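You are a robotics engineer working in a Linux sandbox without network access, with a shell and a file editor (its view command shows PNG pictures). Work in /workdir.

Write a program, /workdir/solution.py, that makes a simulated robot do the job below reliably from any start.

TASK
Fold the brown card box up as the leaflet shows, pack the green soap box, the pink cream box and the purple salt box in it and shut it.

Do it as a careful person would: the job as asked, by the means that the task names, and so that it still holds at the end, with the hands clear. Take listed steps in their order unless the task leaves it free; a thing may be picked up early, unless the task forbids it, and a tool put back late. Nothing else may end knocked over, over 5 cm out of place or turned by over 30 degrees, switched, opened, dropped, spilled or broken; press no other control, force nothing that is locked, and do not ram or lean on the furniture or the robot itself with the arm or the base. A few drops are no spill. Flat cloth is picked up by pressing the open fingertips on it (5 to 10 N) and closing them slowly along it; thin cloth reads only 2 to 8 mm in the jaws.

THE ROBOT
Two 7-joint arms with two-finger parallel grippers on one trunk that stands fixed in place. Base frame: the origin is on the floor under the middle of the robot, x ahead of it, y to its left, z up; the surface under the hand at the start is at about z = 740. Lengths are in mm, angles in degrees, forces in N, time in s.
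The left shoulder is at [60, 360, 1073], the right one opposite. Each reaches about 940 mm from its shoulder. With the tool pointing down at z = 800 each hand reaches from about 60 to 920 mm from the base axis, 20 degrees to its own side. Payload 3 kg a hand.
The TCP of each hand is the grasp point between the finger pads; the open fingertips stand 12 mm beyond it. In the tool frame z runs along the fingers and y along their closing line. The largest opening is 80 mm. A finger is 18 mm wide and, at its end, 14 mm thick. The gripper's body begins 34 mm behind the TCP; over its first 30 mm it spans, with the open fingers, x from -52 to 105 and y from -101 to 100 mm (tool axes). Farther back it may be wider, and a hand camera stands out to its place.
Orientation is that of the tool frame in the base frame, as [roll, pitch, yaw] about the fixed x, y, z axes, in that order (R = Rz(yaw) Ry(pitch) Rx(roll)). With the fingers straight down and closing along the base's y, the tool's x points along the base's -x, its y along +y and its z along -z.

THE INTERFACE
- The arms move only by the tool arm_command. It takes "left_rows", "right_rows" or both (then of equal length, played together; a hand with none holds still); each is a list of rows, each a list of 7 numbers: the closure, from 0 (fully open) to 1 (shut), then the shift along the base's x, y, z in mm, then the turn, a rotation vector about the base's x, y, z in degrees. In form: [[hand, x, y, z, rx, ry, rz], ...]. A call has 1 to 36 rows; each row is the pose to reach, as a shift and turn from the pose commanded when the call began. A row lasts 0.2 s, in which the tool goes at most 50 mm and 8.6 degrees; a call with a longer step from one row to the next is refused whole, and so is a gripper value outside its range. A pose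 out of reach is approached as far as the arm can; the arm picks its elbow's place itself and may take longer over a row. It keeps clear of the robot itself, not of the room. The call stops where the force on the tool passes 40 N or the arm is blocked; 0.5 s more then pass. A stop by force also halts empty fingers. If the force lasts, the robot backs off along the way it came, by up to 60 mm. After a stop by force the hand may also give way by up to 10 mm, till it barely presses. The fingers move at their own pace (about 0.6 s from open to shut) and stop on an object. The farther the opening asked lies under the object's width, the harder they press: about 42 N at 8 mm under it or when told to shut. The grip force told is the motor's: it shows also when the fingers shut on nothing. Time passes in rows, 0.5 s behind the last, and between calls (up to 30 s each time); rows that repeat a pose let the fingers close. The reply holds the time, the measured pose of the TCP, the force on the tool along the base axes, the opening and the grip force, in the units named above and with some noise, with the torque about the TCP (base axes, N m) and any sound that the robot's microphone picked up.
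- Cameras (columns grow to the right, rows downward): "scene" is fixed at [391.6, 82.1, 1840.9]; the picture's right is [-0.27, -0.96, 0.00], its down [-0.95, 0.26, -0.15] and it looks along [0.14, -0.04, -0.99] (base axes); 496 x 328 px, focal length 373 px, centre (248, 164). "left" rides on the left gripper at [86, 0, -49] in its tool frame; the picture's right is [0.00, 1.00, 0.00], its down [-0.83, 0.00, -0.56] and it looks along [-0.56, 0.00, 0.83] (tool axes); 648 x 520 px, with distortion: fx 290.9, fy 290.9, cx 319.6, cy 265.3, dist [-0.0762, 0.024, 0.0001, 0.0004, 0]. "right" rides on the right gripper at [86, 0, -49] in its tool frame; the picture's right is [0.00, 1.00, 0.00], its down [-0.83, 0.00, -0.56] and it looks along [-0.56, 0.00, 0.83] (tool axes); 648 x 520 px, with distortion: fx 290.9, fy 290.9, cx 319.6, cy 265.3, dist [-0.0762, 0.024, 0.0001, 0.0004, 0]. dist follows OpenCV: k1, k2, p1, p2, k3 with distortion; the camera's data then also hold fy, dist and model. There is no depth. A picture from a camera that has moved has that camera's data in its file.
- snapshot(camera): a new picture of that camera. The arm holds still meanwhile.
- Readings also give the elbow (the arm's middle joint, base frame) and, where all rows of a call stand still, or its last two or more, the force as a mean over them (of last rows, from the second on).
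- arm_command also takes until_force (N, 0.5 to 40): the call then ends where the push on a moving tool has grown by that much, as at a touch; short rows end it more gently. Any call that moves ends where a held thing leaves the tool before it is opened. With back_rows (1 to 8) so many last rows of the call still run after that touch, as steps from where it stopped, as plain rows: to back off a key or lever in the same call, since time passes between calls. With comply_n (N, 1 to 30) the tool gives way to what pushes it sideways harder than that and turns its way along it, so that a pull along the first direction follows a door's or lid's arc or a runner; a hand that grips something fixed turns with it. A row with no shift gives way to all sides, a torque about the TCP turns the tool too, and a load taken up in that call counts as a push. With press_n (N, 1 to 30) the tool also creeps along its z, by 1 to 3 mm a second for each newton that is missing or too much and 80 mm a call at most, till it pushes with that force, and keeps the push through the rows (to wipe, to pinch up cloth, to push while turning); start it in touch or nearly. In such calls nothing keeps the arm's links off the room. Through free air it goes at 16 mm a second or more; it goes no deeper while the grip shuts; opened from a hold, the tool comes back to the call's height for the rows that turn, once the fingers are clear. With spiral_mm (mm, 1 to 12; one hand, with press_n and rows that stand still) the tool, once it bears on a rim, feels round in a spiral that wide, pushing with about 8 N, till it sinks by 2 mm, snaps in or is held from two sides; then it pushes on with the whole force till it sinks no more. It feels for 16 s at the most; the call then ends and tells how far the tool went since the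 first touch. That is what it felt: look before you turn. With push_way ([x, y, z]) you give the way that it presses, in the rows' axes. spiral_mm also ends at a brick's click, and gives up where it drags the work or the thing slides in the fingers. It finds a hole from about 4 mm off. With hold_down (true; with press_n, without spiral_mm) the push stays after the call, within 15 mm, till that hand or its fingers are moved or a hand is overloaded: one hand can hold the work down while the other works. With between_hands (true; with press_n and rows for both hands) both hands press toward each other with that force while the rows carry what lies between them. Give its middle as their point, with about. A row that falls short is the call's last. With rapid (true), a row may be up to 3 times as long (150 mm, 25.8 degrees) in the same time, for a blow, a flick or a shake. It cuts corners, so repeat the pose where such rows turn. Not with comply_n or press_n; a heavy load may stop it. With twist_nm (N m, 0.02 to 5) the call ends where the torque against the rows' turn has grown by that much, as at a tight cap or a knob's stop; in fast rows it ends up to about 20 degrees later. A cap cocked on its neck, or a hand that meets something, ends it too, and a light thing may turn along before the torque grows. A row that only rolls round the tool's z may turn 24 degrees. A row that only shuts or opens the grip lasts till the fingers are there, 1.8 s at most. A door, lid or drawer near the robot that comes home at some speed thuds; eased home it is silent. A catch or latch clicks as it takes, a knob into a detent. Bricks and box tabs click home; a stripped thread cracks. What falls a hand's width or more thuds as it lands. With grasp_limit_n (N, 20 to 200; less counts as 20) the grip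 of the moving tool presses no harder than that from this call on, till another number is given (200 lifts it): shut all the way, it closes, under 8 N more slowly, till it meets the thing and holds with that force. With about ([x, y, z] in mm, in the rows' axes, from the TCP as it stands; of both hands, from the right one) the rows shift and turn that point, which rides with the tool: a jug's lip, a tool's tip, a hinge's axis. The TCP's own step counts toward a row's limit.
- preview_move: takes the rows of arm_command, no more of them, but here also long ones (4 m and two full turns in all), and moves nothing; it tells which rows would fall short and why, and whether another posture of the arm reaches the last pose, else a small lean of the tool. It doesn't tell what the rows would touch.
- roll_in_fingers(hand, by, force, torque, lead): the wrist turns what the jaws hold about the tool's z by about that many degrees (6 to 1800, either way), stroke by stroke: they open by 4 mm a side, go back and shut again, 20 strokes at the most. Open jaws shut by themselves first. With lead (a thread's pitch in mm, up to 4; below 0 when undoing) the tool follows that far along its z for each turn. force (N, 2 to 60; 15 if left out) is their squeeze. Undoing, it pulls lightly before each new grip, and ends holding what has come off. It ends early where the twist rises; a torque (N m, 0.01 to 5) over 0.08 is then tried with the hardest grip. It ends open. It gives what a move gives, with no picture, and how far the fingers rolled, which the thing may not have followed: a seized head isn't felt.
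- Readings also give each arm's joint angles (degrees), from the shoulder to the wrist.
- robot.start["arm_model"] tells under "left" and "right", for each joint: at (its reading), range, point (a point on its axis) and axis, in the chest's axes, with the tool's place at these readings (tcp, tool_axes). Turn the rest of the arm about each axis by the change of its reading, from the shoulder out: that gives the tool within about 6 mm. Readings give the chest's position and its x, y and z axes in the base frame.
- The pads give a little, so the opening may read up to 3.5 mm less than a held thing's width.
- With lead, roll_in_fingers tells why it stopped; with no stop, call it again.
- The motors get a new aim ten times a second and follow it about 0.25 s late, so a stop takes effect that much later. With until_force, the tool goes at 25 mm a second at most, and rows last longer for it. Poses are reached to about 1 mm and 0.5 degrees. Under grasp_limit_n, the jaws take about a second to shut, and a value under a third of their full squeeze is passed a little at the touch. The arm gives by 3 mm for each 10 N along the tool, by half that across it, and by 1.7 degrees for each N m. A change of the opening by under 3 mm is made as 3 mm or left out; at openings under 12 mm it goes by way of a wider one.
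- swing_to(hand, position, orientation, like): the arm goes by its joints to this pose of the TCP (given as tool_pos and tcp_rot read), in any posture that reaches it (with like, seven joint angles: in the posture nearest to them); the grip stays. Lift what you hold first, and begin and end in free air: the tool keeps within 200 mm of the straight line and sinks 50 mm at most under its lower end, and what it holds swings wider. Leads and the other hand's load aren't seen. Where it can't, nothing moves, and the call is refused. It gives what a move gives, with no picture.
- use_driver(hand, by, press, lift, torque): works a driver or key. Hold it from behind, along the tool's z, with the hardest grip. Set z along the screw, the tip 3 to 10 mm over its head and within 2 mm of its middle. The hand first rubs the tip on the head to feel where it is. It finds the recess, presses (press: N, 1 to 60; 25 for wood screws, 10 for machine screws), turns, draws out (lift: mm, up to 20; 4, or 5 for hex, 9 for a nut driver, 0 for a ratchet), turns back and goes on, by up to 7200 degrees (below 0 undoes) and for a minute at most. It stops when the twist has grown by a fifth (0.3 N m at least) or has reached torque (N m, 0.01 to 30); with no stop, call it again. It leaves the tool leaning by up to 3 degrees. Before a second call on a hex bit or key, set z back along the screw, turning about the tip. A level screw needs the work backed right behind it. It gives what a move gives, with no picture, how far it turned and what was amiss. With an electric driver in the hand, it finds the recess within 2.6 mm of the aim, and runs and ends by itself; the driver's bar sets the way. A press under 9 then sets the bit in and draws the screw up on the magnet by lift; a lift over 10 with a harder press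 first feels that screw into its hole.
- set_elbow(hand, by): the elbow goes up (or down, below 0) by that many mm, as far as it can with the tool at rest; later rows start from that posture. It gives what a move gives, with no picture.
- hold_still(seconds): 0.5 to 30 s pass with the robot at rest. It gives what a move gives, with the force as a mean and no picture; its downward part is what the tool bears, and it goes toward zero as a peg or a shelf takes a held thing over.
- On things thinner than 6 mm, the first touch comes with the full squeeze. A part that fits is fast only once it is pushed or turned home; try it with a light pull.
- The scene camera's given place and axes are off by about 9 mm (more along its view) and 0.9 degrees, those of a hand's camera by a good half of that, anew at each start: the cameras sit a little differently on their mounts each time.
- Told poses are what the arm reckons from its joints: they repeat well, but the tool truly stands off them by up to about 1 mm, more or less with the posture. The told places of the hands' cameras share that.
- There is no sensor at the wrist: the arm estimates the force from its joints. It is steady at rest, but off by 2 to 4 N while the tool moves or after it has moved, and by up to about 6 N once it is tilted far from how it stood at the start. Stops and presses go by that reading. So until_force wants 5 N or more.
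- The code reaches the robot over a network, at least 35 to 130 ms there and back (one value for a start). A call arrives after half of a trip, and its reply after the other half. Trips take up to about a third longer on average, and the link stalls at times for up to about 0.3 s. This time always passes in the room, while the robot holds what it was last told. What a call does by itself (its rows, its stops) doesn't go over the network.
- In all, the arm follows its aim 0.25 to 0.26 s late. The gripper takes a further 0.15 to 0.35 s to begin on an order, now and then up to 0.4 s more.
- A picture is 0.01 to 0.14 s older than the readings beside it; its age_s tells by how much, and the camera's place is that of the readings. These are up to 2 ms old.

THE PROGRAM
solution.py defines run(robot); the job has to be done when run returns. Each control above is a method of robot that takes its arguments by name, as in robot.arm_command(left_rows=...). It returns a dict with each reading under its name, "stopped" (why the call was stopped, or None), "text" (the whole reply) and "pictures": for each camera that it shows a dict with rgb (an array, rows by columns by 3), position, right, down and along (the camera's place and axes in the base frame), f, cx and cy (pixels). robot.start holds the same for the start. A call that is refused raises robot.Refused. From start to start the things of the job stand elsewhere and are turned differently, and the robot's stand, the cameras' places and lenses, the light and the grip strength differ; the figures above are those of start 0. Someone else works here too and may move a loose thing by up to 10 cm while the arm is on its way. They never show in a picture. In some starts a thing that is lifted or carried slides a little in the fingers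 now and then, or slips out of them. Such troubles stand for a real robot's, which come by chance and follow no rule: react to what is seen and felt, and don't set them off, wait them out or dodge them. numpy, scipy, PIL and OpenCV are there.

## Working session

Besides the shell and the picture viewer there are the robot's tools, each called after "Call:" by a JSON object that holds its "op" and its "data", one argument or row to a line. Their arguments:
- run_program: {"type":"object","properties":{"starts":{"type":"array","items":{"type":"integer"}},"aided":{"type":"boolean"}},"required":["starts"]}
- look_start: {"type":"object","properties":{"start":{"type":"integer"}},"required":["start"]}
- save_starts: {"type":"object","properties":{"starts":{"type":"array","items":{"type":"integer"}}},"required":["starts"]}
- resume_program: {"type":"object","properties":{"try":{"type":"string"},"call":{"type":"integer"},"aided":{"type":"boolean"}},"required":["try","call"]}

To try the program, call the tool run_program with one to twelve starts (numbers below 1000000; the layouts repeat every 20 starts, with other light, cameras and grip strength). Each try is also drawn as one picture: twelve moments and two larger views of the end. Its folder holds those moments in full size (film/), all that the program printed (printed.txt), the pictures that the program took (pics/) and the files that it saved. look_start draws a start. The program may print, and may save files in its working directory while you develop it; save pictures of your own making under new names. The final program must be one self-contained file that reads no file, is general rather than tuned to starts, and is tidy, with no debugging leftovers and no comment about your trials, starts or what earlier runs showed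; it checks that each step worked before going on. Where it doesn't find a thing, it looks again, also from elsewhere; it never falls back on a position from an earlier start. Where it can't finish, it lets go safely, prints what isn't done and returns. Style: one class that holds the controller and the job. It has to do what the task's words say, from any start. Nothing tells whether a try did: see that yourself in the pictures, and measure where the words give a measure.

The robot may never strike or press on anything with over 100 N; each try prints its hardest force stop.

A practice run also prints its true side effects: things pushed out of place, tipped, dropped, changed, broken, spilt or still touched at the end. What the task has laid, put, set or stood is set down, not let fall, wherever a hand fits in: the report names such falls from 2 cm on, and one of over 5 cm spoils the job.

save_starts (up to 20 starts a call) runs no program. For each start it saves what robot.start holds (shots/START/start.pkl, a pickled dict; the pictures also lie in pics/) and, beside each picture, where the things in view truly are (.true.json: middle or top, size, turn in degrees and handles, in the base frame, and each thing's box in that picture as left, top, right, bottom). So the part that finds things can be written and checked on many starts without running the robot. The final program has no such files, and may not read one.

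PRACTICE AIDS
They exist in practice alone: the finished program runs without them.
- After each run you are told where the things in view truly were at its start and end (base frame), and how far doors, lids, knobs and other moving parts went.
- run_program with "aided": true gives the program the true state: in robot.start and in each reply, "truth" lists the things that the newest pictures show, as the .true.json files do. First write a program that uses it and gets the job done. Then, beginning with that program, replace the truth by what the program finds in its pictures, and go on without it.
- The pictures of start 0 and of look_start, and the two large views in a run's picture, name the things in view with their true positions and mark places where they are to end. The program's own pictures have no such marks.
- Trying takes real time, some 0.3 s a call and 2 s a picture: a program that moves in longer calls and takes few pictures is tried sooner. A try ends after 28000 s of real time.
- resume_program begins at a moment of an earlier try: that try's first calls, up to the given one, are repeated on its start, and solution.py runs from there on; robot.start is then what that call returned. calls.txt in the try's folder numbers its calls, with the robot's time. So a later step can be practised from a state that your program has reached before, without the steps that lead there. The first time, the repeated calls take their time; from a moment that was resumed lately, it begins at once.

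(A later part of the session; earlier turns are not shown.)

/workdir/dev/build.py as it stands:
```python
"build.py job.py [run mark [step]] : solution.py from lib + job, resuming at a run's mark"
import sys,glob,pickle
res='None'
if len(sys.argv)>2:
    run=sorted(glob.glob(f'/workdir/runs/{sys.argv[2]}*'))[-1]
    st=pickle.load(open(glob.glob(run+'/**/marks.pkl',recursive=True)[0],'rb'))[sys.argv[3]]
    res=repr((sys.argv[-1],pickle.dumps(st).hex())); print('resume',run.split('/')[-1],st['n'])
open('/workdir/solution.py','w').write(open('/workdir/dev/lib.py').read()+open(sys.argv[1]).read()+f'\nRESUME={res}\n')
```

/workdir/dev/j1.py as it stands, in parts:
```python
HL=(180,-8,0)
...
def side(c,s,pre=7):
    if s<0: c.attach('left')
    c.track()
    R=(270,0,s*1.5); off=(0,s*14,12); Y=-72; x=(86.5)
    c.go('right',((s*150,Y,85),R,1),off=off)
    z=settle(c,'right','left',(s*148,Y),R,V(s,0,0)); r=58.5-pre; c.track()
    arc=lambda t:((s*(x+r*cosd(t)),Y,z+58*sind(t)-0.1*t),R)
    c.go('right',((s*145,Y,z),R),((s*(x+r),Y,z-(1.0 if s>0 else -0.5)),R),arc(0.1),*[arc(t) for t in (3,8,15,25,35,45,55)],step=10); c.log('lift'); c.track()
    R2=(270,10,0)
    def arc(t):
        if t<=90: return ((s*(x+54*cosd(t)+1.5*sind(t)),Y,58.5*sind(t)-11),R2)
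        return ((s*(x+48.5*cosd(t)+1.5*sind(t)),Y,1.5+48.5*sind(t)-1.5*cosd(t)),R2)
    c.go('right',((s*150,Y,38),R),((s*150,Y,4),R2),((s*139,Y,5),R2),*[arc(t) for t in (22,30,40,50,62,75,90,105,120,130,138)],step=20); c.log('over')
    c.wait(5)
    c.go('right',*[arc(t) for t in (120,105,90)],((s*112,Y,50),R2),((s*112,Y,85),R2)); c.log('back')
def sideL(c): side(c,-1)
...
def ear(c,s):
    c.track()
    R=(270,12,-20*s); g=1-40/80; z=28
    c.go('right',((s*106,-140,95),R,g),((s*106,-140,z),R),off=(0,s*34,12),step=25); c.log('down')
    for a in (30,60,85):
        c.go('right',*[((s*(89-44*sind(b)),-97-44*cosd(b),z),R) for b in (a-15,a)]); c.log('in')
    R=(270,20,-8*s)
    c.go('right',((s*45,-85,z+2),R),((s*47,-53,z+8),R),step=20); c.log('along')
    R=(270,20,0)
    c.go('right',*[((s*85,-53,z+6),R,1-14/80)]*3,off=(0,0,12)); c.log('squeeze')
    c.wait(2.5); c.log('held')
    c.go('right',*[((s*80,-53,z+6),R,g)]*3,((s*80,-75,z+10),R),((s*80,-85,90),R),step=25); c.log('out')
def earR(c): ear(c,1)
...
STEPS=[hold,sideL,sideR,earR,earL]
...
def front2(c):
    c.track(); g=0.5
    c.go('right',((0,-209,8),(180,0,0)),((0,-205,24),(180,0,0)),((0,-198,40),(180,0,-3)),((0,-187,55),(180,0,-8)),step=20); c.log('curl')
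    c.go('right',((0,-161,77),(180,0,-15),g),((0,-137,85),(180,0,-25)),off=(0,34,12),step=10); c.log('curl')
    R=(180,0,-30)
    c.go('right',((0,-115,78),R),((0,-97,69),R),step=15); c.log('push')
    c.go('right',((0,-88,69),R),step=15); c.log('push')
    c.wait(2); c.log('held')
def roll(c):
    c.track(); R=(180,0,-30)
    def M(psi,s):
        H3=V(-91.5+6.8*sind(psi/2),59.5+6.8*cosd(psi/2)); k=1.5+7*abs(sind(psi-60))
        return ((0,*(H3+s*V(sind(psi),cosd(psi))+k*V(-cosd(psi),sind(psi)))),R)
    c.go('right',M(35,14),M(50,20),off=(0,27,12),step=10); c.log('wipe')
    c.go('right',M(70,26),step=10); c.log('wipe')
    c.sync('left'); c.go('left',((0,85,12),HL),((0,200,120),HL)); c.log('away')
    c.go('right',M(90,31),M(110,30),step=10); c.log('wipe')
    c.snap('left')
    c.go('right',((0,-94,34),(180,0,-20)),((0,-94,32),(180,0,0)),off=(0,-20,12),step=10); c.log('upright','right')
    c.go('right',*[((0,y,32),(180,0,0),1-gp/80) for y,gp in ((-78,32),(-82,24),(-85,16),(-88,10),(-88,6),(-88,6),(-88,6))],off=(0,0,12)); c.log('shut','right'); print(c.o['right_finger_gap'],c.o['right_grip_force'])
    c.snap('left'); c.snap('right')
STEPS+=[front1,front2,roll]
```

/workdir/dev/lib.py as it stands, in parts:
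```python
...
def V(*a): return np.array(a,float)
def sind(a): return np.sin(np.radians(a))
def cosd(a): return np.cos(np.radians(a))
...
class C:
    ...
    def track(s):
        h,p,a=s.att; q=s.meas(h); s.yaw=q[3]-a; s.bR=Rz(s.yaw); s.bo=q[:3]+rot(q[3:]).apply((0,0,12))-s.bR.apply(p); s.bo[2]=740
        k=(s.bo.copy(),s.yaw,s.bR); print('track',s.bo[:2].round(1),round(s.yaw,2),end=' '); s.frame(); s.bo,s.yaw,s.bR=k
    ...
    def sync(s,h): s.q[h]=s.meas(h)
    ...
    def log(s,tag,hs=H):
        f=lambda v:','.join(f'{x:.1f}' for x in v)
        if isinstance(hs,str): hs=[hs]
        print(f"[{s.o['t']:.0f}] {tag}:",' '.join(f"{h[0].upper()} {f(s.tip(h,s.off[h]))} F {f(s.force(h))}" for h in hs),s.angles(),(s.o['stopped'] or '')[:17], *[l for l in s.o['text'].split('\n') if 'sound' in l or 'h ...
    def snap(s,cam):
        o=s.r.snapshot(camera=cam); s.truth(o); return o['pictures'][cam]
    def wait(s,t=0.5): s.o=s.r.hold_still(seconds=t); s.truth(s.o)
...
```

Call:
{"op": "resume_program", "data": {
  "try": "022_start8",
  "call": 39,
  "aided": true
}}

```text
start 8: the program ran to its end; ended at 102 s after 18 calls; force stops 1, the hardest at 57 N; side effects: post box inner is still touched; picture: runs/024_start8/film.png
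truly, at the start (base frame, mm): brown card box middle [519.0, 142.0, 741.0], turned 1.0 degrees; green soap box middle [564.0, -214.0, 751.0], turned -152.0 degrees; brown card box inside top [519.0, 144.0, 743.0], turned 1.0 degrees; pink cream box middle [545.0, -302.0, 751.0], turned -11.0 degrees; purple salt box middle [765.0, -258.0, 751.0], turned -108.0 degrees; brown card box back wall middle [517.0, 263.0, 741.0], turned to -0.0 degrees (shut 90.0, open 0.0); brown card box right side middle [635.0, 144.0, 741.0], turned to -0.0 degrees (shut 90.0, open 0.0); brown card box right back ear middle [632.0, 262.0, 741.0], turned to 0.0 degrees (shut 90.0, open 0.0); brown card box left side middle [403.0, 140.0, 741.0], turned to -0.0 degrees (shut 90.0, open 0.0); brown card box front wall middle [521.0, 22.0, 741.0], turned to -0.0 degrees (shut 90.0, open 0.0); brown card box left back ear middle [401.0, 258.0, 741.0], turned to 0.0 degrees (shut 90.0, open 0.0); brown card box right front ear middle [636.0, 27.0, 741.0], turned to -0.0 degrees (shut 90.0, open 0.0); brown card box inner wall middle [522.0, -43.0, 741.0], turned to -0.0 degrees (shut 90.0, open 0.0); brown card box wall top middle [521.0, -11.0, 741.0], turned to -0.0 degrees (shut 90.0, open 0.0); brown card box left front ear middle [405.0, 23.0, 741.0], turned to -0.0 degrees (shut 90.0, open 0.0); brown card box lid middle [515.0, 379.0, 741.0], turned to 0.0 degrees (shut 90.0, open 0.0)
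truly, at the end (base frame, mm): brown card box middle [521.0, 202.0, 741.0], turned 2.0 degrees; brown card box inside top [521.0, 204.0, 743.0], turned 2.0 degrees; purple salt box middle [765.0, -258.0, 751.0], turned -108.0 degrees; brown card box wall top middle [524.0, 112.0, 803.0], turned to 4.4 degrees (shut 90.0, open 0.0); brown card box inner wall middle [524.0, 116.0, 835.0], turned to 1.3 degrees (shut 90.0, open 0.0); brown card box front wall middle [525.0, 111.0, 771.0], turned to 91.2 degrees (shut 90.0, open 0.0); brown card box right front ear middle [595.0, 120.0, 779.0], turned to 97.3 degrees (shut 90.0, open 0.0); brown card box left front ear middle [454.0, 115.0, 779.0], turned to 97.1 degrees (shut 90.0, open 0.0); brown card box back wall middle [516.0, 323.0, 741.0], turned to -0.0 degrees (shut 90.0, open 0.0); brown card box right back ear middle [614.0, 323.0, 768.0], turned to -1.1 degrees (shut 90.0, open 0.0); brown card box left back ear middle [418.0, 316.0, 768.0], turned to -1.2 degrees (shut 90.0, open 0.0); brown card box lid middle [511.0, 438.0, 742.0], turned to -0.0 degrees (shut 90.0, open 0.0); brown card box right side middle [618.0, 206.0, 768.0], turned to 67.6 degrees (shut 90.0, open 0.0); brown card box left side middle [423.0, 198.0, 768.0], turned to 67.6 degrees (shut 90.0, open 0.0); brown card box right lid wing middle [616.0, 446.0, 742.0], turned to 0.1 degrees (shut 90.0, open 0.0); brown card box left lid wing middle [406.0, 437.0, 742.0], turned to 0.1 degrees (shut 90.0, open 0.0)
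truly, parts that move: brown card box back wall turns from 90 (shut) to 0 (open) degrees: -0 at the start, -0 to 0.6 on the way, -0 at the end; brown card box right side turns from 90 (shut) to 0 (open) degrees: -0 at the start, -0 to 77.4 on the way, 67.6 at the end; brown card box right back ear turns from 90 (shut) to 0 (open) degrees: 0 at the start, -1.1 to 0 on the way, -1.1 at the end; brown card box left side turns from 90 (shut) to 0 (open) degrees: -0 at the start, -0 to 78.7 on the way, 67.6 at the end; brown card box front wall turns from 90 (shut) to 0 (open) degrees: -0 at the start, -0 to 104.6 on the way, 91.2 at the end; brown card box left back ear turns from 90 (shut) to 0 (open) degrees: 0 at the start, -1.2 to 0 on the way, -1.2 at the end; brown card box right front ear turns from 90 (shut) to 0 (open) degrees: -0 at the start, -0 to 151.4 on the way, 97.3 at the end; brown card box inner wall turns from 90 (shut) to 0 (open) degrees: -0 at the start, -0.8 to 14 on the way, 1.3 at the end
--- front1 (call 39)
track [524.2 142. ] 1.61 frame 523.2 142.2 1.23
[80] table: R 0.5,-216.6,0.5 F 0.8,-0.4,0.9  LS=79 RS=77 LFE=96 RFE=96 box=523,142,741 y1 t0 stopped in row 4 
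[81] up: L 0.1,84.3,3.9 F -2.2,5.3,19.4 R 0.4,-216.6,0.6 F 0.5,-0.6,0.8  box=523,142,741 y1 t0 
track [524.4 142. ] 1.61 frame 523.2 142.2 1.23
[84] lift: L -0.1,84.3,3.9 F -2.5,5.4,20.5 R -0.2,-198.7,49.5 F 0.0,-3.3,1.7  FW=13 WT=12 IW=11 box=524,142,741 y1 t0 
[86] lift: L -0.0,84.2,3.9 F -1.4,4.8,18.9 R 0.1,-147.3,103.7 F -1.2,-2.3,4.4  FW=47 WT=15 IW=14 box=524,142,741 y1 t0 
[88] off: L -0.0,84.2,3.9 F -1.2,2.9,18.9 R -0.5,-220.7,6.6 F 0.4,2.2,0.2  FW=16 WT=-0 IW=-1 box=524,142,741 y1 t0 
--- front2 (call 46)
track [524.7 141.9] 1.71 frame 523.8 142.2 1.23
[89] curl: L -0.0,84.4,3.9 F -0.4,2.8,17.7 R 0.2,-188.2,55.3 F -1.2,-1.3,0.8  FW=31 WT=4 IW=3 box=524,142,741 y1 t0 
[91] curl: L -0.0,84.4,3.9 F -1.2,3.9,19.1 R 0.3,-137.4,85.5 F 0.3,-1.2,1.2  FW=55 WT=11 IW=9 box=524,142,741 y1 t0 
[92] push: L -0.0,84.3,3.9 F -1.3,2.3,19.9 R 0.4,-97.8,69.2 F 1.5,-0.2,1.2  FW=85 WT=4 IW=2 box=524,142,741 y1 t0 
[93] push: L 0.1,84.3,3.9 F -0.9,2.8,19.0 R 0.2,-88.9,69.2 F 0.5,-2.1,2.3  LFE=100 RFE=99 FW=92 box=524,142,741 y1 t0 
[96] held: L 0.1,84.2,3.9 F -1.1,3.1,18.9 R 0.2,-88.9,69.2 F 0.3,-1.9,2.3  box=524,142,741 y1 t0 
--- roll (call 51)
track [525.  141.8] 1.81 frame 523.8 142.2 1.23
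[97] wipe: L -0.1,84.3,4.1 F -2.1,3.5,21.3 R -0.3,-77.0,79.4 F 0.3,-3.1,-1.3  LS=71 RS=74 LFE=135 RFE=146 FW=101 WT=9 IW=5 box=524,142,742 y1 t1 
[98] wipe: L -0.0,84.3,3.9 F -1.7,3.0,21.2 R 0.1,-66.9,75.1 F -0.2,-4.8,0.3  RS=70 LFE=150 RFE=151 FW=105 WT=16 IW=10 box=524,142,742 y1 t0 
[100] away: L -1.6,199.6,112.9 F 0.6,-0.1,0.4 R 0.0,-64.3,77.4 F -0.1,0.1,3.7  LS=68 RS=68 LFE=132 RFE=133 FW=102 WT=8 IW=5 box=523,156,741 y2 t0 
[101] wipe: L -2.3,199.5,113.0 F 0.4,-0.1,0.6 R 1.5,-55.8,65.7 F -1.8,-1.7,13.9  LFE=96 RFE=96 FW=82 WT=4 IW=1 box=522,194,742 y2 t0 
[102] !!: L -2.5,201.6,112.5 F 1.2,1.2,0.9 R 3.7,-82.1,56.8 F 1.0,4.7,3.4  LFE=97 RFE=98 FW=91 box=521,202,741 y2 t0 stopped in row 5 
stopped in row 5 (right hand): the force on the tool passed its limit at 57 N (the readings are from after the stop); the commanded pose is now the measured one
```

```bash
cd /workdir && python3 - <<'E'
s=open('/workdir/dev/j1.py').read()
s=s[:s.index('def roll(c)')]+'''def roll(c):
    c.track()
    def M(fw,psi,s,rho=30):
        H3=V(-91.5-58*cosd(fw),1.5+58*sind(fw))+6.8*V(-cosd(fw+psi/2),sind(fw+psi/2)); f=fw+psi
        k=1.5+7*abs(sind(f-180+rho))
        return H3+s*V(-cosd(f),sind(f))+k*V(-sind(f),-cosd(f))
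    def go(g,*st):
        c.go('right',*[((0,*M(*t)),(180,0,-t[3]),1-g/80) for t in st],off=(0,g/2+7,12),step=12); c.log('roll')
    c.go('right',((0,-115,72),(180,0,-30)),((0,-138,98),(180,0,-30),1-54/80),step=15)
    go(54,(68,12,44,30),(75,22,45,30),(80,35,46,30))
    go(54,(83,50,46,30),(85,65,46,30))
    go(54,(85,80,46,30),(86,95,45,30))
    c.sync('left'); c.go('left',((0,85,12),HL),((0,200,120),HL)); c.log('away')
def tuck(c):
    c.snap('left')
    def Q(psi,s,rho):
        H3=V(-91.5,59.5)+6.8*V(sind(psi/2),cosd(psi/2)); q=H3+s*V(sind(psi),cosd(psi))+1.5*V(-cosd(psi),sind(psi))
        g=(q[0]+94)/cosd(rho); m=q-g/2*V(cosd(rho),sind(rho))
        return ((0,*m),(180,0,-rho),1-g/80)
    c.go('right',Q(105,41,25),Q(115,40,20),Q(125,39,15),off=(0,0,12),step=8); c.log('tuck','right')
    c.go('right',Q(135,38,10),Q(145,37,5),Q(155,36,0),step=8); c.log('tuck','right')
    c.go('right',Q(163,35,0),Q(171,34,0),*[((0,-88,27),(180,0,0),1-6/80)]*4); c.log('shut','right'); print(c.o['right_finger_gap'],c.o['right_grip_force'])
    c.snap('left'); c.snap('right')
STEPS+=[front1,front2,roll,tuck]
'''
open('/workdir/dev/j1.py','w').write(s)
E
python3 dev/build.py dev/j1.py 024 roll
```

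```text
resume 024_start8 51
```

Call:
{"op": "resume_program", "data": {
  "try": "024_start8",
  "call": 51,
  "aided": true
}}

```text
start 8: the program ran to its end; ended at 105 s after 7 calls; force stops 1, the hardest at 40 N; side effects: post box inner is still touched; picture: runs/025_start8/film.png
truly, at the start (base frame, mm): brown card box middle [519.0, 142.0, 741.0], turned 1.0 degrees; green soap box middle [564.0, -214.0, 751.0], turned -152.0 degrees; brown card box inside top [519.0, 144.0, 743.0], turned 1.0 degrees; pink cream box middle [545.0, -302.0, 751.0], turned -11.0 degrees; purple salt box middle [765.0, -258.0, 751.0], turned -108.0 degrees; brown card box back wall middle [517.0, 263.0, 741.0], turned to -0.0 degrees (shut 90.0, open 0.0); brown card box right side middle [635.0, 144.0, 741.0], turned to -0.0 degrees (shut 90.0, open 0.0); brown card box right back ear middle [632.0, 262.0, 741.0], turned to 0.0 degrees (shut 90.0, open 0.0); brown card box left side middle [403.0, 140.0, 741.0], turned to -0.0 degrees (shut 90.0, open 0.0); brown card box front wall middle [521.0, 22.0, 741.0], turned to -0.0 degrees (shut 90.0, open 0.0); brown card box left back ear middle [401.0, 258.0, 741.0], turned to 0.0 degrees (shut 90.0, open 0.0); brown card box right front ear middle [636.0, 27.0, 741.0], turned to -0.0 degrees (shut 90.0, open 0.0); brown card box inner wall middle [522.0, -43.0, 741.0], turned to -0.0 degrees (shut 90.0, open 0.0); brown card box wall top middle [521.0, -11.0, 741.0], turned to -0.0 degrees (shut 90.0, open 0.0); brown card box left front ear middle [405.0, 23.0, 741.0], turned to -0.0 degrees (shut 90.0, open 0.0); brown card box lid middle [515.0, 379.0, 741.0], turned to 0.0 degrees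 (shut 90.0, open 0.0)
truly, at the end (base frame, mm): brown card box middle [525.0, 145.0, 741.0], turned 1.0 degrees; brown card box inside top [525.0, 146.0, 743.0], turned 1.0 degrees; purple salt box middle [765.0, -258.0, 751.0], turned -108.0 degrees; brown card box wall top middle [527.0, 59.0, 802.0], turned to 42.7 degrees (shut 90.0, open 0.0); brown card box inner wall middle [527.0, 90.0, 805.0], turned to 41.9 degrees (shut 90.0, open 0.0); brown card box front wall middle [527.0, 55.0, 771.0], turned to 93.2 degrees (shut 90.0, open 0.0); brown card box right front ear middle [591.0, 69.0, 775.0], turned to 110.9 degrees (shut 90.0, open 0.0); brown card box left front ear middle [463.0, 65.0, 775.0], turned to 110.5 degrees (shut 90.0, open 0.0); brown card box right side middle [617.0, 147.0, 770.0], turned to 80.4 degrees (shut 90.0, open 0.0); brown card box left side middle [434.0, 143.0, 770.0], turned to 80.5 degrees (shut 90.0, open 0.0); brown card box lid middle [520.0, 381.0, 742.0], turned to -0.0 degrees (shut 90.0, open 0.0); brown card box back wall middle [522.0, 265.0, 741.0], turned to 0.0 degrees (shut 90.0, open 0.0); brown card box left back ear middle [431.0, 260.0, 770.0], turned to -1.2 degrees (shut 90.0, open 0.0); brown card box right back ear middle [614.0, 265.0, 770.0], turned to -1.1 degrees (shut 90.0, open 0.0); brown card box left lid wing middle [415.0, 382.0, 742.0], turned to 0.1 degrees (shut 90.0, open 0.0); brown card box right lid wing middle [624.0, 387.0, 742.0], turned to 0.1 degrees (shut 90.0, open 0.0)
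truly, parts that move: brown card box back wall turns from 90 (shut) to 0 (open) degrees: -0 at the start, -0 to -0 on the way, 0 at the end; brown card box right side turns from 90 (shut) to 0 (open) degrees: -0 at the start, -0 to 80.4 on the way, 80.4 at the end; brown card box right back ear turns from 90 (shut) to 0 (open) degrees: 0 at the start, -1.1 to 0 on the way, -1.1 at the end; brown card box left side turns from 90 (shut) to 0 (open) degrees: -0 at the start, -0 to 80.5 on the way, 80.5 at the end; brown card box front wall turns from 90 (shut) to 0 (open) degrees: -0 at the start, -0 to 94.1 on the way, 93.2 at the end; brown card box left back ear turns from 90 (shut) to 0 (open) degrees: 0 at the start, -1.2 to 0 on the way, -1.2 at the end; brown card box right front ear turns from 90 (shut) to 0 (open) degrees: -0 at the start, -0 to 113.5 on the way, 110.9 at the end; brown card box inner wall turns from 90 (shut) to 0 (open) degrees: -0 at the start, -0.8 to 41.9 on the way, 41.9 at the end
--- roll (call 51)
track [525.  141.8] 1.81 frame 523.8 142.2 1.23
[99] roll: L -0.2,84.3,3.9 F -2.0,3.1,20.1 R 0.4,-87.1,108.6 F 0.2,0.1,0.4  LFE=96 RFE=96 WT=6 IW=4 box=524,142,741 y1 t0 
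[100] roll: L -0.2,84.2,3.9 F -1.4,2.6,19.0 R 0.4,-54.8,90.7 F 0.8,0.4,4.5  LFE=110 RFE=108 FW=94 WT=33 IW=14 box=524,142,741 y1 t0 
[101] roll: L -0.1,84.2,3.9 F -0.9,2.9,19.0 R 0.3,-45.6,74.1 F -2.4,-0.8,12.0  RS=79 LFE=113 RFE=113 WT=51 IW=23 box=524,142,741 y1 t0 
[104] away: L -2.0,198.5,112.6 F 0.6,-1.3,1.6 R 0.5,-46.2,72.5 F -0.7,1.6,10.2  WT=52 IW=25 box=524,142,741 y1 t0 
--- tuck (call 56)
[105] !!: L -2.2,199.0,112.5 F 0.6,-1.6,1.9 R 1.9,-68.8,58.0 F -1.8,0.6,6.9  LS=80 LFE=110 RFE=111 WT=43 IW=42 box=525,145,741 y1 t0 stopped in row 4 
stopped in row 4 (right hand): the force on the tool passed its limit at 40 N (the readings are from after the stop); the commanded pose is now the measured one
```

```bash
cd /workdir
python3 - <<'E'
s=open('/workdir/dev/j1.py').read()
s=s.replace("""for t in (22,30,40,50,62,75,90,105,120,130,138)],step=20); c.log('over')
    c.wait(5)
    c.go('right',*[arc(t) for t in (120,105,90)],((s*112,Y,50),R2),((s*112,Y,85),R2)); c.log('back')""","""for t in (22,30,40,50,62,75,90,105,120,135)],((s*45,Y,24),R2),step=20); c.log('over')
    c.wait(5); c.log('held')
    c.go('right',*[arc(t) for t in (135,120,105,90)],((s*108,Y,50),R2),((s*108,Y,85),R2)); c.log('back')""")
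s=s.replace("""    for a in (30,60,85):
        c.go('right',*[((s*(89-44*sind(b)),-97-44*cosd(b),z),R) for b in (a-15,a)]); c.log('in')""","""    c.go('right',*[((s*(88-46*sind(b)),-97-46*cosd(b),z),R) for b in (0,10,20)]); c.log('in')
    c.go('right',*[((s*(88-46*sind(b)),-97-46*cosd(b),z),R) for b in (35,50,65,85)]); c.log('in')""").replace("z=28","z=26").replace("((s*106,-140,95),R,g),((s*106,-140,z),R)","((s*106,-143,95),R,g),((s*106,-143,z),R)")
s=s.replace("""    c.wait(2.5); c.log('held')\n""","")
s=s[:s.index('def roll(c)')]+'''def roll(c):
    c.track(); g=42; R=(180,0,-35)
    def M(fw,psi,s,rho=35):
        H3=V(-91.5-58*cosd(fw),1.5+58*sind(fw))+6.8*V(-cosd(fw+psi*0.6),sind(fw+psi*0.6)); f=fw+psi
        k=1.5+7*abs(sind(f-180+rho))
        return ((0,*(H3+s*V(-cosd(f),sind(f))+k*V(-sind(f),-cosd(f)))),R)
    c.go('right',((0,-115,72),(180,0,-30)),((0,-138,98),R,1-g/80),step=15)
    c.go('right',M(66,12,41),M(73,22,41),M(78,35,40),off=(0,g/2+7,12),step=12); c.log('roll')
    c.go('right',M(81,50,39),M(83,62,38),((0,-54,80),R),step=12); c.log('roll')
    c.go('right',((0,-54,66),R),step=6); c.log('roll')
    c.sync('left'); c.go('left',((0,85,12),HL),((0,200,120),HL)); c.log('away')
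def tuck(c):
    c.snap('left')
    def Q(psi,s,rho):
        H3=V(-91.5,59.5)+6.8*V(sind(psi*0.55),cosd(psi*0.55)); q=H3+s*V(sind(psi),cosd(psi))+1.5*V(-cosd(psi),sind(psi))
        g=(q[0]+93.5)/cosd(rho); m=q-g/2*V(cosd(rho),sind(rho))
        return ((0,*m),(180,0,-rho),1-g/80)
    c.go('right',Q(105,27,30),Q(115,28,22),off=(0,0,12),step=8); c.log('tuck','right')
    c.go('right',Q(125,29,15),Q(135,29,8),Q(145,30,0),step=8); c.log('tuck','right')
    c.go('right',Q(155,30,0),Q(165,30,0),*[((0,-88,29),(180,0,0),1-6/80)]*4); c.log('shut','right'); print(c.o['right_finger_gap'],c.o['right_grip_force'])
    c.snap('left'); c.snap('right')
STEPS+=[front1,front2,roll,tuck]
'''
s=s.replace("c.go('right',((0,-88,69),R),step=15); c.log('push')","c.go('right',((0,-92,69),R),step=15); c.log('push')")
open('/workdir/dev/j1.py','w').write(s)
E
python3 dev/build.py dev/j1.py 018 liftL sideL
```

```text
resume 018_start8 5
```

Call:
{"op": "resume_program", "data": {
  "try": "018_start8",
  "call": 5,
  "aided": true
}}

```text
start 8: the program ran to its end; ended at 98 s after 50 calls; force stops 1, the hardest at 47 N; side effects: post box inner is still touched; picture: runs/026_start8/film.png
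truly, at the start (base frame, mm): brown card box middle [519.0, 142.0, 741.0], turned 1.0 degrees; green soap box middle [564.0, -214.0, 751.0], turned -152.0 degrees; brown card box inside top [519.0, 144.0, 743.0], turned 1.0 degrees; pink cream box middle [545.0, -302.0, 751.0], turned -11.0 degrees; purple salt box middle [765.0, -258.0, 751.0], turned -108.0 degrees; brown card box back wall middle [517.0, 263.0, 741.0], turned to -0.0 degrees (shut 90.0, open 0.0); brown card box right side middle [635.0, 144.0, 741.0], turned to -0.0 degrees (shut 90.0, open 0.0); brown card box right back ear middle [632.0, 262.0, 741.0], turned to 0.0 degrees (shut 90.0, open 0.0); brown card box left side middle [403.0, 140.0, 741.0], turned to -0.0 degrees (shut 90.0, open 0.0); brown card box front wall middle [521.0, 22.0, 741.0], turned to -0.0 degrees (shut 90.0, open 0.0); brown card box left back ear middle [401.0, 258.0, 741.0], turned to 0.0 degrees (shut 90.0, open 0.0); brown card box right front ear middle [636.0, 27.0, 741.0], turned to -0.0 degrees (shut 90.0, open 0.0); brown card box inner wall middle [522.0, -43.0, 741.0], turned to -0.0 degrees (shut 90.0, open 0.0); brown card box wall top middle [521.0, -11.0, 741.0], turned to -0.0 degrees (shut 90.0, open 0.0); brown card box left front ear middle [405.0, 23.0, 741.0], turned to -0.0 degrees (shut 90.0, open 0.0); brown card box lid middle [515.0, 379.0, 741.0], turned to 0.0 degrees (shut 90.0, open 0.0)
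truly, at the end (base frame, mm): brown card box middle [525.0, 146.0, 741.0], turned 2.0 degrees; brown card box inside top [525.0, 148.0, 743.0], turned 2.0 degrees; purple salt box middle [765.0, -258.0, 751.0], turned -108.0 degrees; brown card box wall top middle [528.0, 59.0, 802.0], turned to 48.7 degrees (shut 90.0, open 0.0); brown card box inner wall middle [527.0, 91.0, 805.0], turned to 37.1 degrees (shut 90.0, open 0.0); brown card box front wall middle [528.0, 56.0, 771.0], turned to 92.2 degrees (shut 90.0, open 0.0); brown card box right front ear middle [590.0, 68.0, 774.0], turned to 105.9 degrees (shut 90.0, open 0.0); brown card box left front ear middle [465.0, 64.0, 774.0], turned to 105.9 degrees (shut 90.0, open 0.0); brown card box right side middle [615.0, 149.0, 770.0], turned to 81.8 degrees (shut 90.0, open 0.0); brown card box lid middle [516.0, 382.0, 742.0], turned to -0.0 degrees (shut 90.0, open 0.0); brown card box left side middle [434.0, 143.0, 770.0], turned to 81.8 degrees (shut 90.0, open 0.0); brown card box back wall middle [520.0, 267.0, 741.0], turned to 0.0 degrees (shut 90.0, open 0.0); brown card box right back ear middle [615.0, 267.0, 770.0], turned to -7.7 degrees (shut 90.0, open 0.0); brown card box left back ear middle [424.0, 260.0, 769.0], turned to -11.7 degrees (shut 90.0, open 0.0); brown card box left lid wing middle [411.0, 382.0, 742.0], turned to 0.0 degrees (shut 90.0, open 0.0); brown card box right lid wing middle [621.0, 389.0, 742.0], turned to 0.1 degrees (shut 90.0, open 0.0)
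truly, parts that move: brown card box back wall turns from 90 (shut) to 0 (open) degrees: -0 at the start, -0 to -0 on the way, 0 at the end; brown card box right side turns from 90 (shut) to 0 (open) degrees: -0 at the start, -0 to 144.4 on the way, 81.8 at the end; brown card box right back ear turns from 90 (shut) to 0 (open) degrees: 0 at the start, -21.9 to 0.1 on the way, -7.7 at the end; brown card box left side turns from 90 (shut) to 0 (open) degrees: -0 at the start, -0 to 146.8 on the way, 81.8 at the end; brown card box front wall turns from 90 (shut) to 0 (open) degrees: -0 at the start, -0 to 94.4 on the way, 92.2 at the end; brown card box left back ear turns from 90 (shut) to 0 (open) degrees: 0 at the start, -27.9 to 0 on the way, -11.7 at the end; brown card box right front ear turns from 90 (shut) to 0 (open) degrees: -0 at the start, -22 to 167.4 on the way, 105.9 at the end; brown card box inner wall turns from 90 (shut) to 0 (open) degrees: -0 at the start, -0.6 to 37.2 on the way, 37.1 at the end
0.6,-0.3  LS=88 LFE=169 box=523,142,741 y1 t0 
[65] out: L 0.3,84.2,4.1 F -3.2,-0.4,21.3 R -80.0,-84.8,89.7 F -0.1,1.0,0.1  LS=79 LFE=88 box=523,142,741 y1 t0 
[65] ears: L 0.3,84.2,4.1 F -3.2,-0.4,21.3 R -80.0,-84.8,89.7 F -0.1,1.0,0.1  box=523,142,741 y1 t0 
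--- front1 (call 35)
track [523.8 142.2] 1.51 frame 523.2 142.4 1.1
[72] table: R -0.4,-216.0,0.4 F -0.5,1.1,-0.2  box=523,142,741 y1 t0 stopped in row 5 
[73] up: L -0.2,84.4,4.0 F -3.3,5.8,22.6 R 0.2,-215.7,0.7 F -0.5,0.9,-0.4  box=523,142,741 y1 t0 
track [523.7 142.3] 1.51 frame 523.2 142.4 1.1
[75] lift: L -0.0,84.2,4.0 F -2.6,5.4,21.6 R 0.6,-198.8,49.4 F 0.2,-4.2,0.4  FW=13 WT=12 IW=11 box=523,142,741 y1 t0 
[78] lift: L -0.0,84.2,4.0 F -2.6,5.4,21.7 R 0.6,-147.8,103.9 F -0.2,-2.3,3.0  FW=47 WT=14 IW=13 box=523,142,741 y1 t0 
[80] off: L -0.0,84.2,4.0 F -3.1,3.1,23.4 R 0.3,-220.2,6.6 F 0.5,0.6,1.1  FW=16 WT=-1 IW=-1 box=523,142,741 y1 t0 
--- front2 (call 42)
track [523.9 142.2] 1.61 frame 523.2 142.2 1.23
[81] curl: L 0.1,84.5,4.0 F -2.8,5.7,21.9 R 0.6,-188.3,55.8 F -1.9,-5.2,3.0  FW=31 WT=4 IW=3 box=524,142,741 y1 t0 
[83] curl: L 0.2,84.4,4.0 F -1.8,2.5,21.1 R 0.7,-137.9,85.8 F 0.1,-1.0,0.7  FW=55 WT=10 IW=10 box=524,142,741 y1 t0 
[84] push: L 0.2,84.3,4.0 F -2.7,2.9,22.3 R 0.4,-97.9,69.5 F -0.5,-1.3,1.6  FW=85 WT=3 IW=2 box=524,142,741 y1 t0 
[85] push: L 0.3,84.1,3.9 F -2.4,2.9,22.0 R 0.9,-92.7,69.1 F 0.5,-0.5,2.1  LFE=90 RFE=90 FW=90 box=524,142,741 y1 t0 
[87] held: L 0.3,84.1,3.9 F -2.5,3.3,21.9 R 0.9,-92.7,69.0 F 0.6,-0.3,1.6  box=524,142,741 y1 t0 
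--- roll (call 47)
track [524.5 142. ] 1.71 frame 523.8 142.4 1.35
[90] roll: L -0.1,84.2,3.9 F -2.5,2.7,22.3 R 0.3,-92.5,103.4 F 0.7,-0.1,0.0  WT=4 IW=4 box=524,142,741 y1 t0 
[92] roll: L -0.1,84.2,3.9 F -2.2,3.0,21.6 R 1.1,-55.2,81.0 F 1.6,-1.6,3.5  LFE=115 RFE=113 FW=94 WT=43 IW=13 box=524,142,741 y1 t0 
[94] roll: L -0.1,84.2,3.9 F -1.8,2.9,21.6 R 1.1,-52.5,72.3 F 0.6,4.2,16.1  LS=80 RS=80 LFE=113 WT=56 IW=19 box=524,142,741 y1 t0 
[96] away: L -2.3,198.8,112.2 F 1.7,-1.4,0.5 R 1.0,-52.3,71.5 F 0.9,3.4,15.1  box=524,142,741 y1 t0 
--- tuck (call 52)
[97] tuck: R 1.5,-74.8,57.6 F -7.6,-2.1,27.6  WT=48 IW=37 box=524,142,741 y1 t0 
[98] !!: L -2.0,199.2,112.5 F 1.7,-0.8,0.8 R 3.3,-72.8,62.1 F 1.8,-1.0,5.0  LS=82 RS=82 LFE=106 RFE=106 FW=92 box=525,146,741 y2 t0 stopped in row 3 
stopped in row 3 (right hand): the force on the tool passed its limit at 47 N (the readings are from after the stop); the commanded pose is now the measured one
```

```bash
cd /workdir; head -32 runs/026_start8/printed.txt | grep -v track
```

```text
--- sideL (call 5)
[11] table: R -148.2,-72.5,-2.4 F 0.0,0.4,0.2  box=519,142,741 y1 t0 
[12] up: L -0.0,84.1,4.3 F -5.4,0.2,22.3 R -148.6,-72.6,-2.2 F 0.0,0.5,0.1  box=519,142,741 y1 t0 
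[14] lift: L 3.5,85.1,4.1 F 3.4,1.1,18.1 R -120.3,-74.0,39.4 F -9.7,-4.7,2.7  LS=46 box=524,143,741 y2 t0 
[18] over: L -0.0,84.3,4.1 F 4.1,0.9,17.8 R -48.5,-72.4,29.0 F -9.3,-4.2,12.1  LS=143 LFE=-14 LBE=-14 box=524,143,741 y2 t0 
[24] held: L -0.0,84.3,4.1 F 3.9,0.9,17.8 R -46.9,-72.5,27.6 F -5.8,-1.5,8.2  LS=147 LFE=-28 LBE=-28 box=524,143,741 y2 t0 
[26] back: L -0.1,84.3,4.1 F 4.1,0.8,16.9 R -109.1,-72.9,85.1 F 0.6,0.9,-0.6  LS=85 LFE=-12 LBE=-12 box=524,143,741 y2 t0 
--- sideR (call 13)
[30] table: R 147.3,-72.9,0.4 F 0.3,-0.1,0.1  box=524,143,741 y2 t0 stopped in row 5 
[31] up: L -0.2,84.3,4.0 F -4.0,2.3,22.4 R 147.8,-72.8,0.8 F 0.4,-0.0,0.3  box=524,143,741 y2 t0 
[34] lift: L -0.7,83.5,4.0 F -5.8,0.5,23.1 R 120.1,-74.2,45.1 F 8.3,-1.8,2.0  RS=50 box=522,142,741 y1 t0 
[38] over: L -0.0,84.3,4.0 F -5.0,-0.2,22.1 R 49.3,-72.1,31.1 F 8.5,0.8,10.6  RS=140 RFE=-9 RBE=-10 box=522,142,741 y1 t0 
[43] held: L -0.0,84.3,4.0 F -5.1,0.1,22.7 R 47.7,-72.0,29.2 F 6.4,0.4,8.0  RS=144 RFE=-22 RBE=-22 box=522,142,741 y1 t0 
[45] back: L 0.1,84.3,4.0 F -4.8,-0.3,22.0 R 107.7,-71.8,84.3 F 0.3,0.9,0.4  RS=83 RFE=-8 RBE=-8 box=522,142,741 y1 t0 
--- earR (call 21)
[47] down: L -0.0,84.3,4.0 F -5.1,-0.4,22.8 R 106.2,-143.0,26.2 F 0.4,1.9,2.0  box=522,142,741 y1 t0 
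[48] in: L -0.0,84.3,4.0 F -5.0,-0.2,22.8 R 72.1,-140.3,25.7 F 0.3,0.6,0.6  RS=87 RFE=21 box=522,142,741 y1 t0 
[49] in: L -0.0,84.3,4.0 F -4.6,-0.6,22.6 R 42.5,-101.2,26.1 F -0.3,-0.1,1.4  RS=85 RFE=86 box=522,142,741 y1 t0 
[51] along: L 0.1,84.3,4.0 F -4.4,-0.6,22.5 R 47.1,-53.1,33.5 F -0.8,0.8,0.8  RS=77 RFE=146 box=523,142,741 y1 t0 
[52] squeeze: L 0.2,84.3,4.0 F -4.5,-0.2,22.4 R 85.2,-52.9,31.9 F 0.6,1.3,0.2  RS=84 RFE=167 box=523,142,741 y1 t0 
[54] out: L 0.2,84.3,4.0 F -3.5,-0.2,21.1 R 80.3,-85.0,90.2 F 0.9,0.4,0.7  RS=78 RFE=88 box=523,142,741 y1 t0 
--- earL (call 27)
[58] down: L -0.0,84.3,4.1 F -4.2,-0.5,22.3 R -106.2,-142.8,26.5 F 0.2,-0.0,-0.7  box=523,142,741 y1 t0 
[59] in: L 0.1,84.3,4.1 F -4.1,-0.6,22.0 R -72.6,-139.9,25.6 F -0.3,0.4,-2.3  LS=87 LFE=23 box=523,142,741 y1 t0 
```

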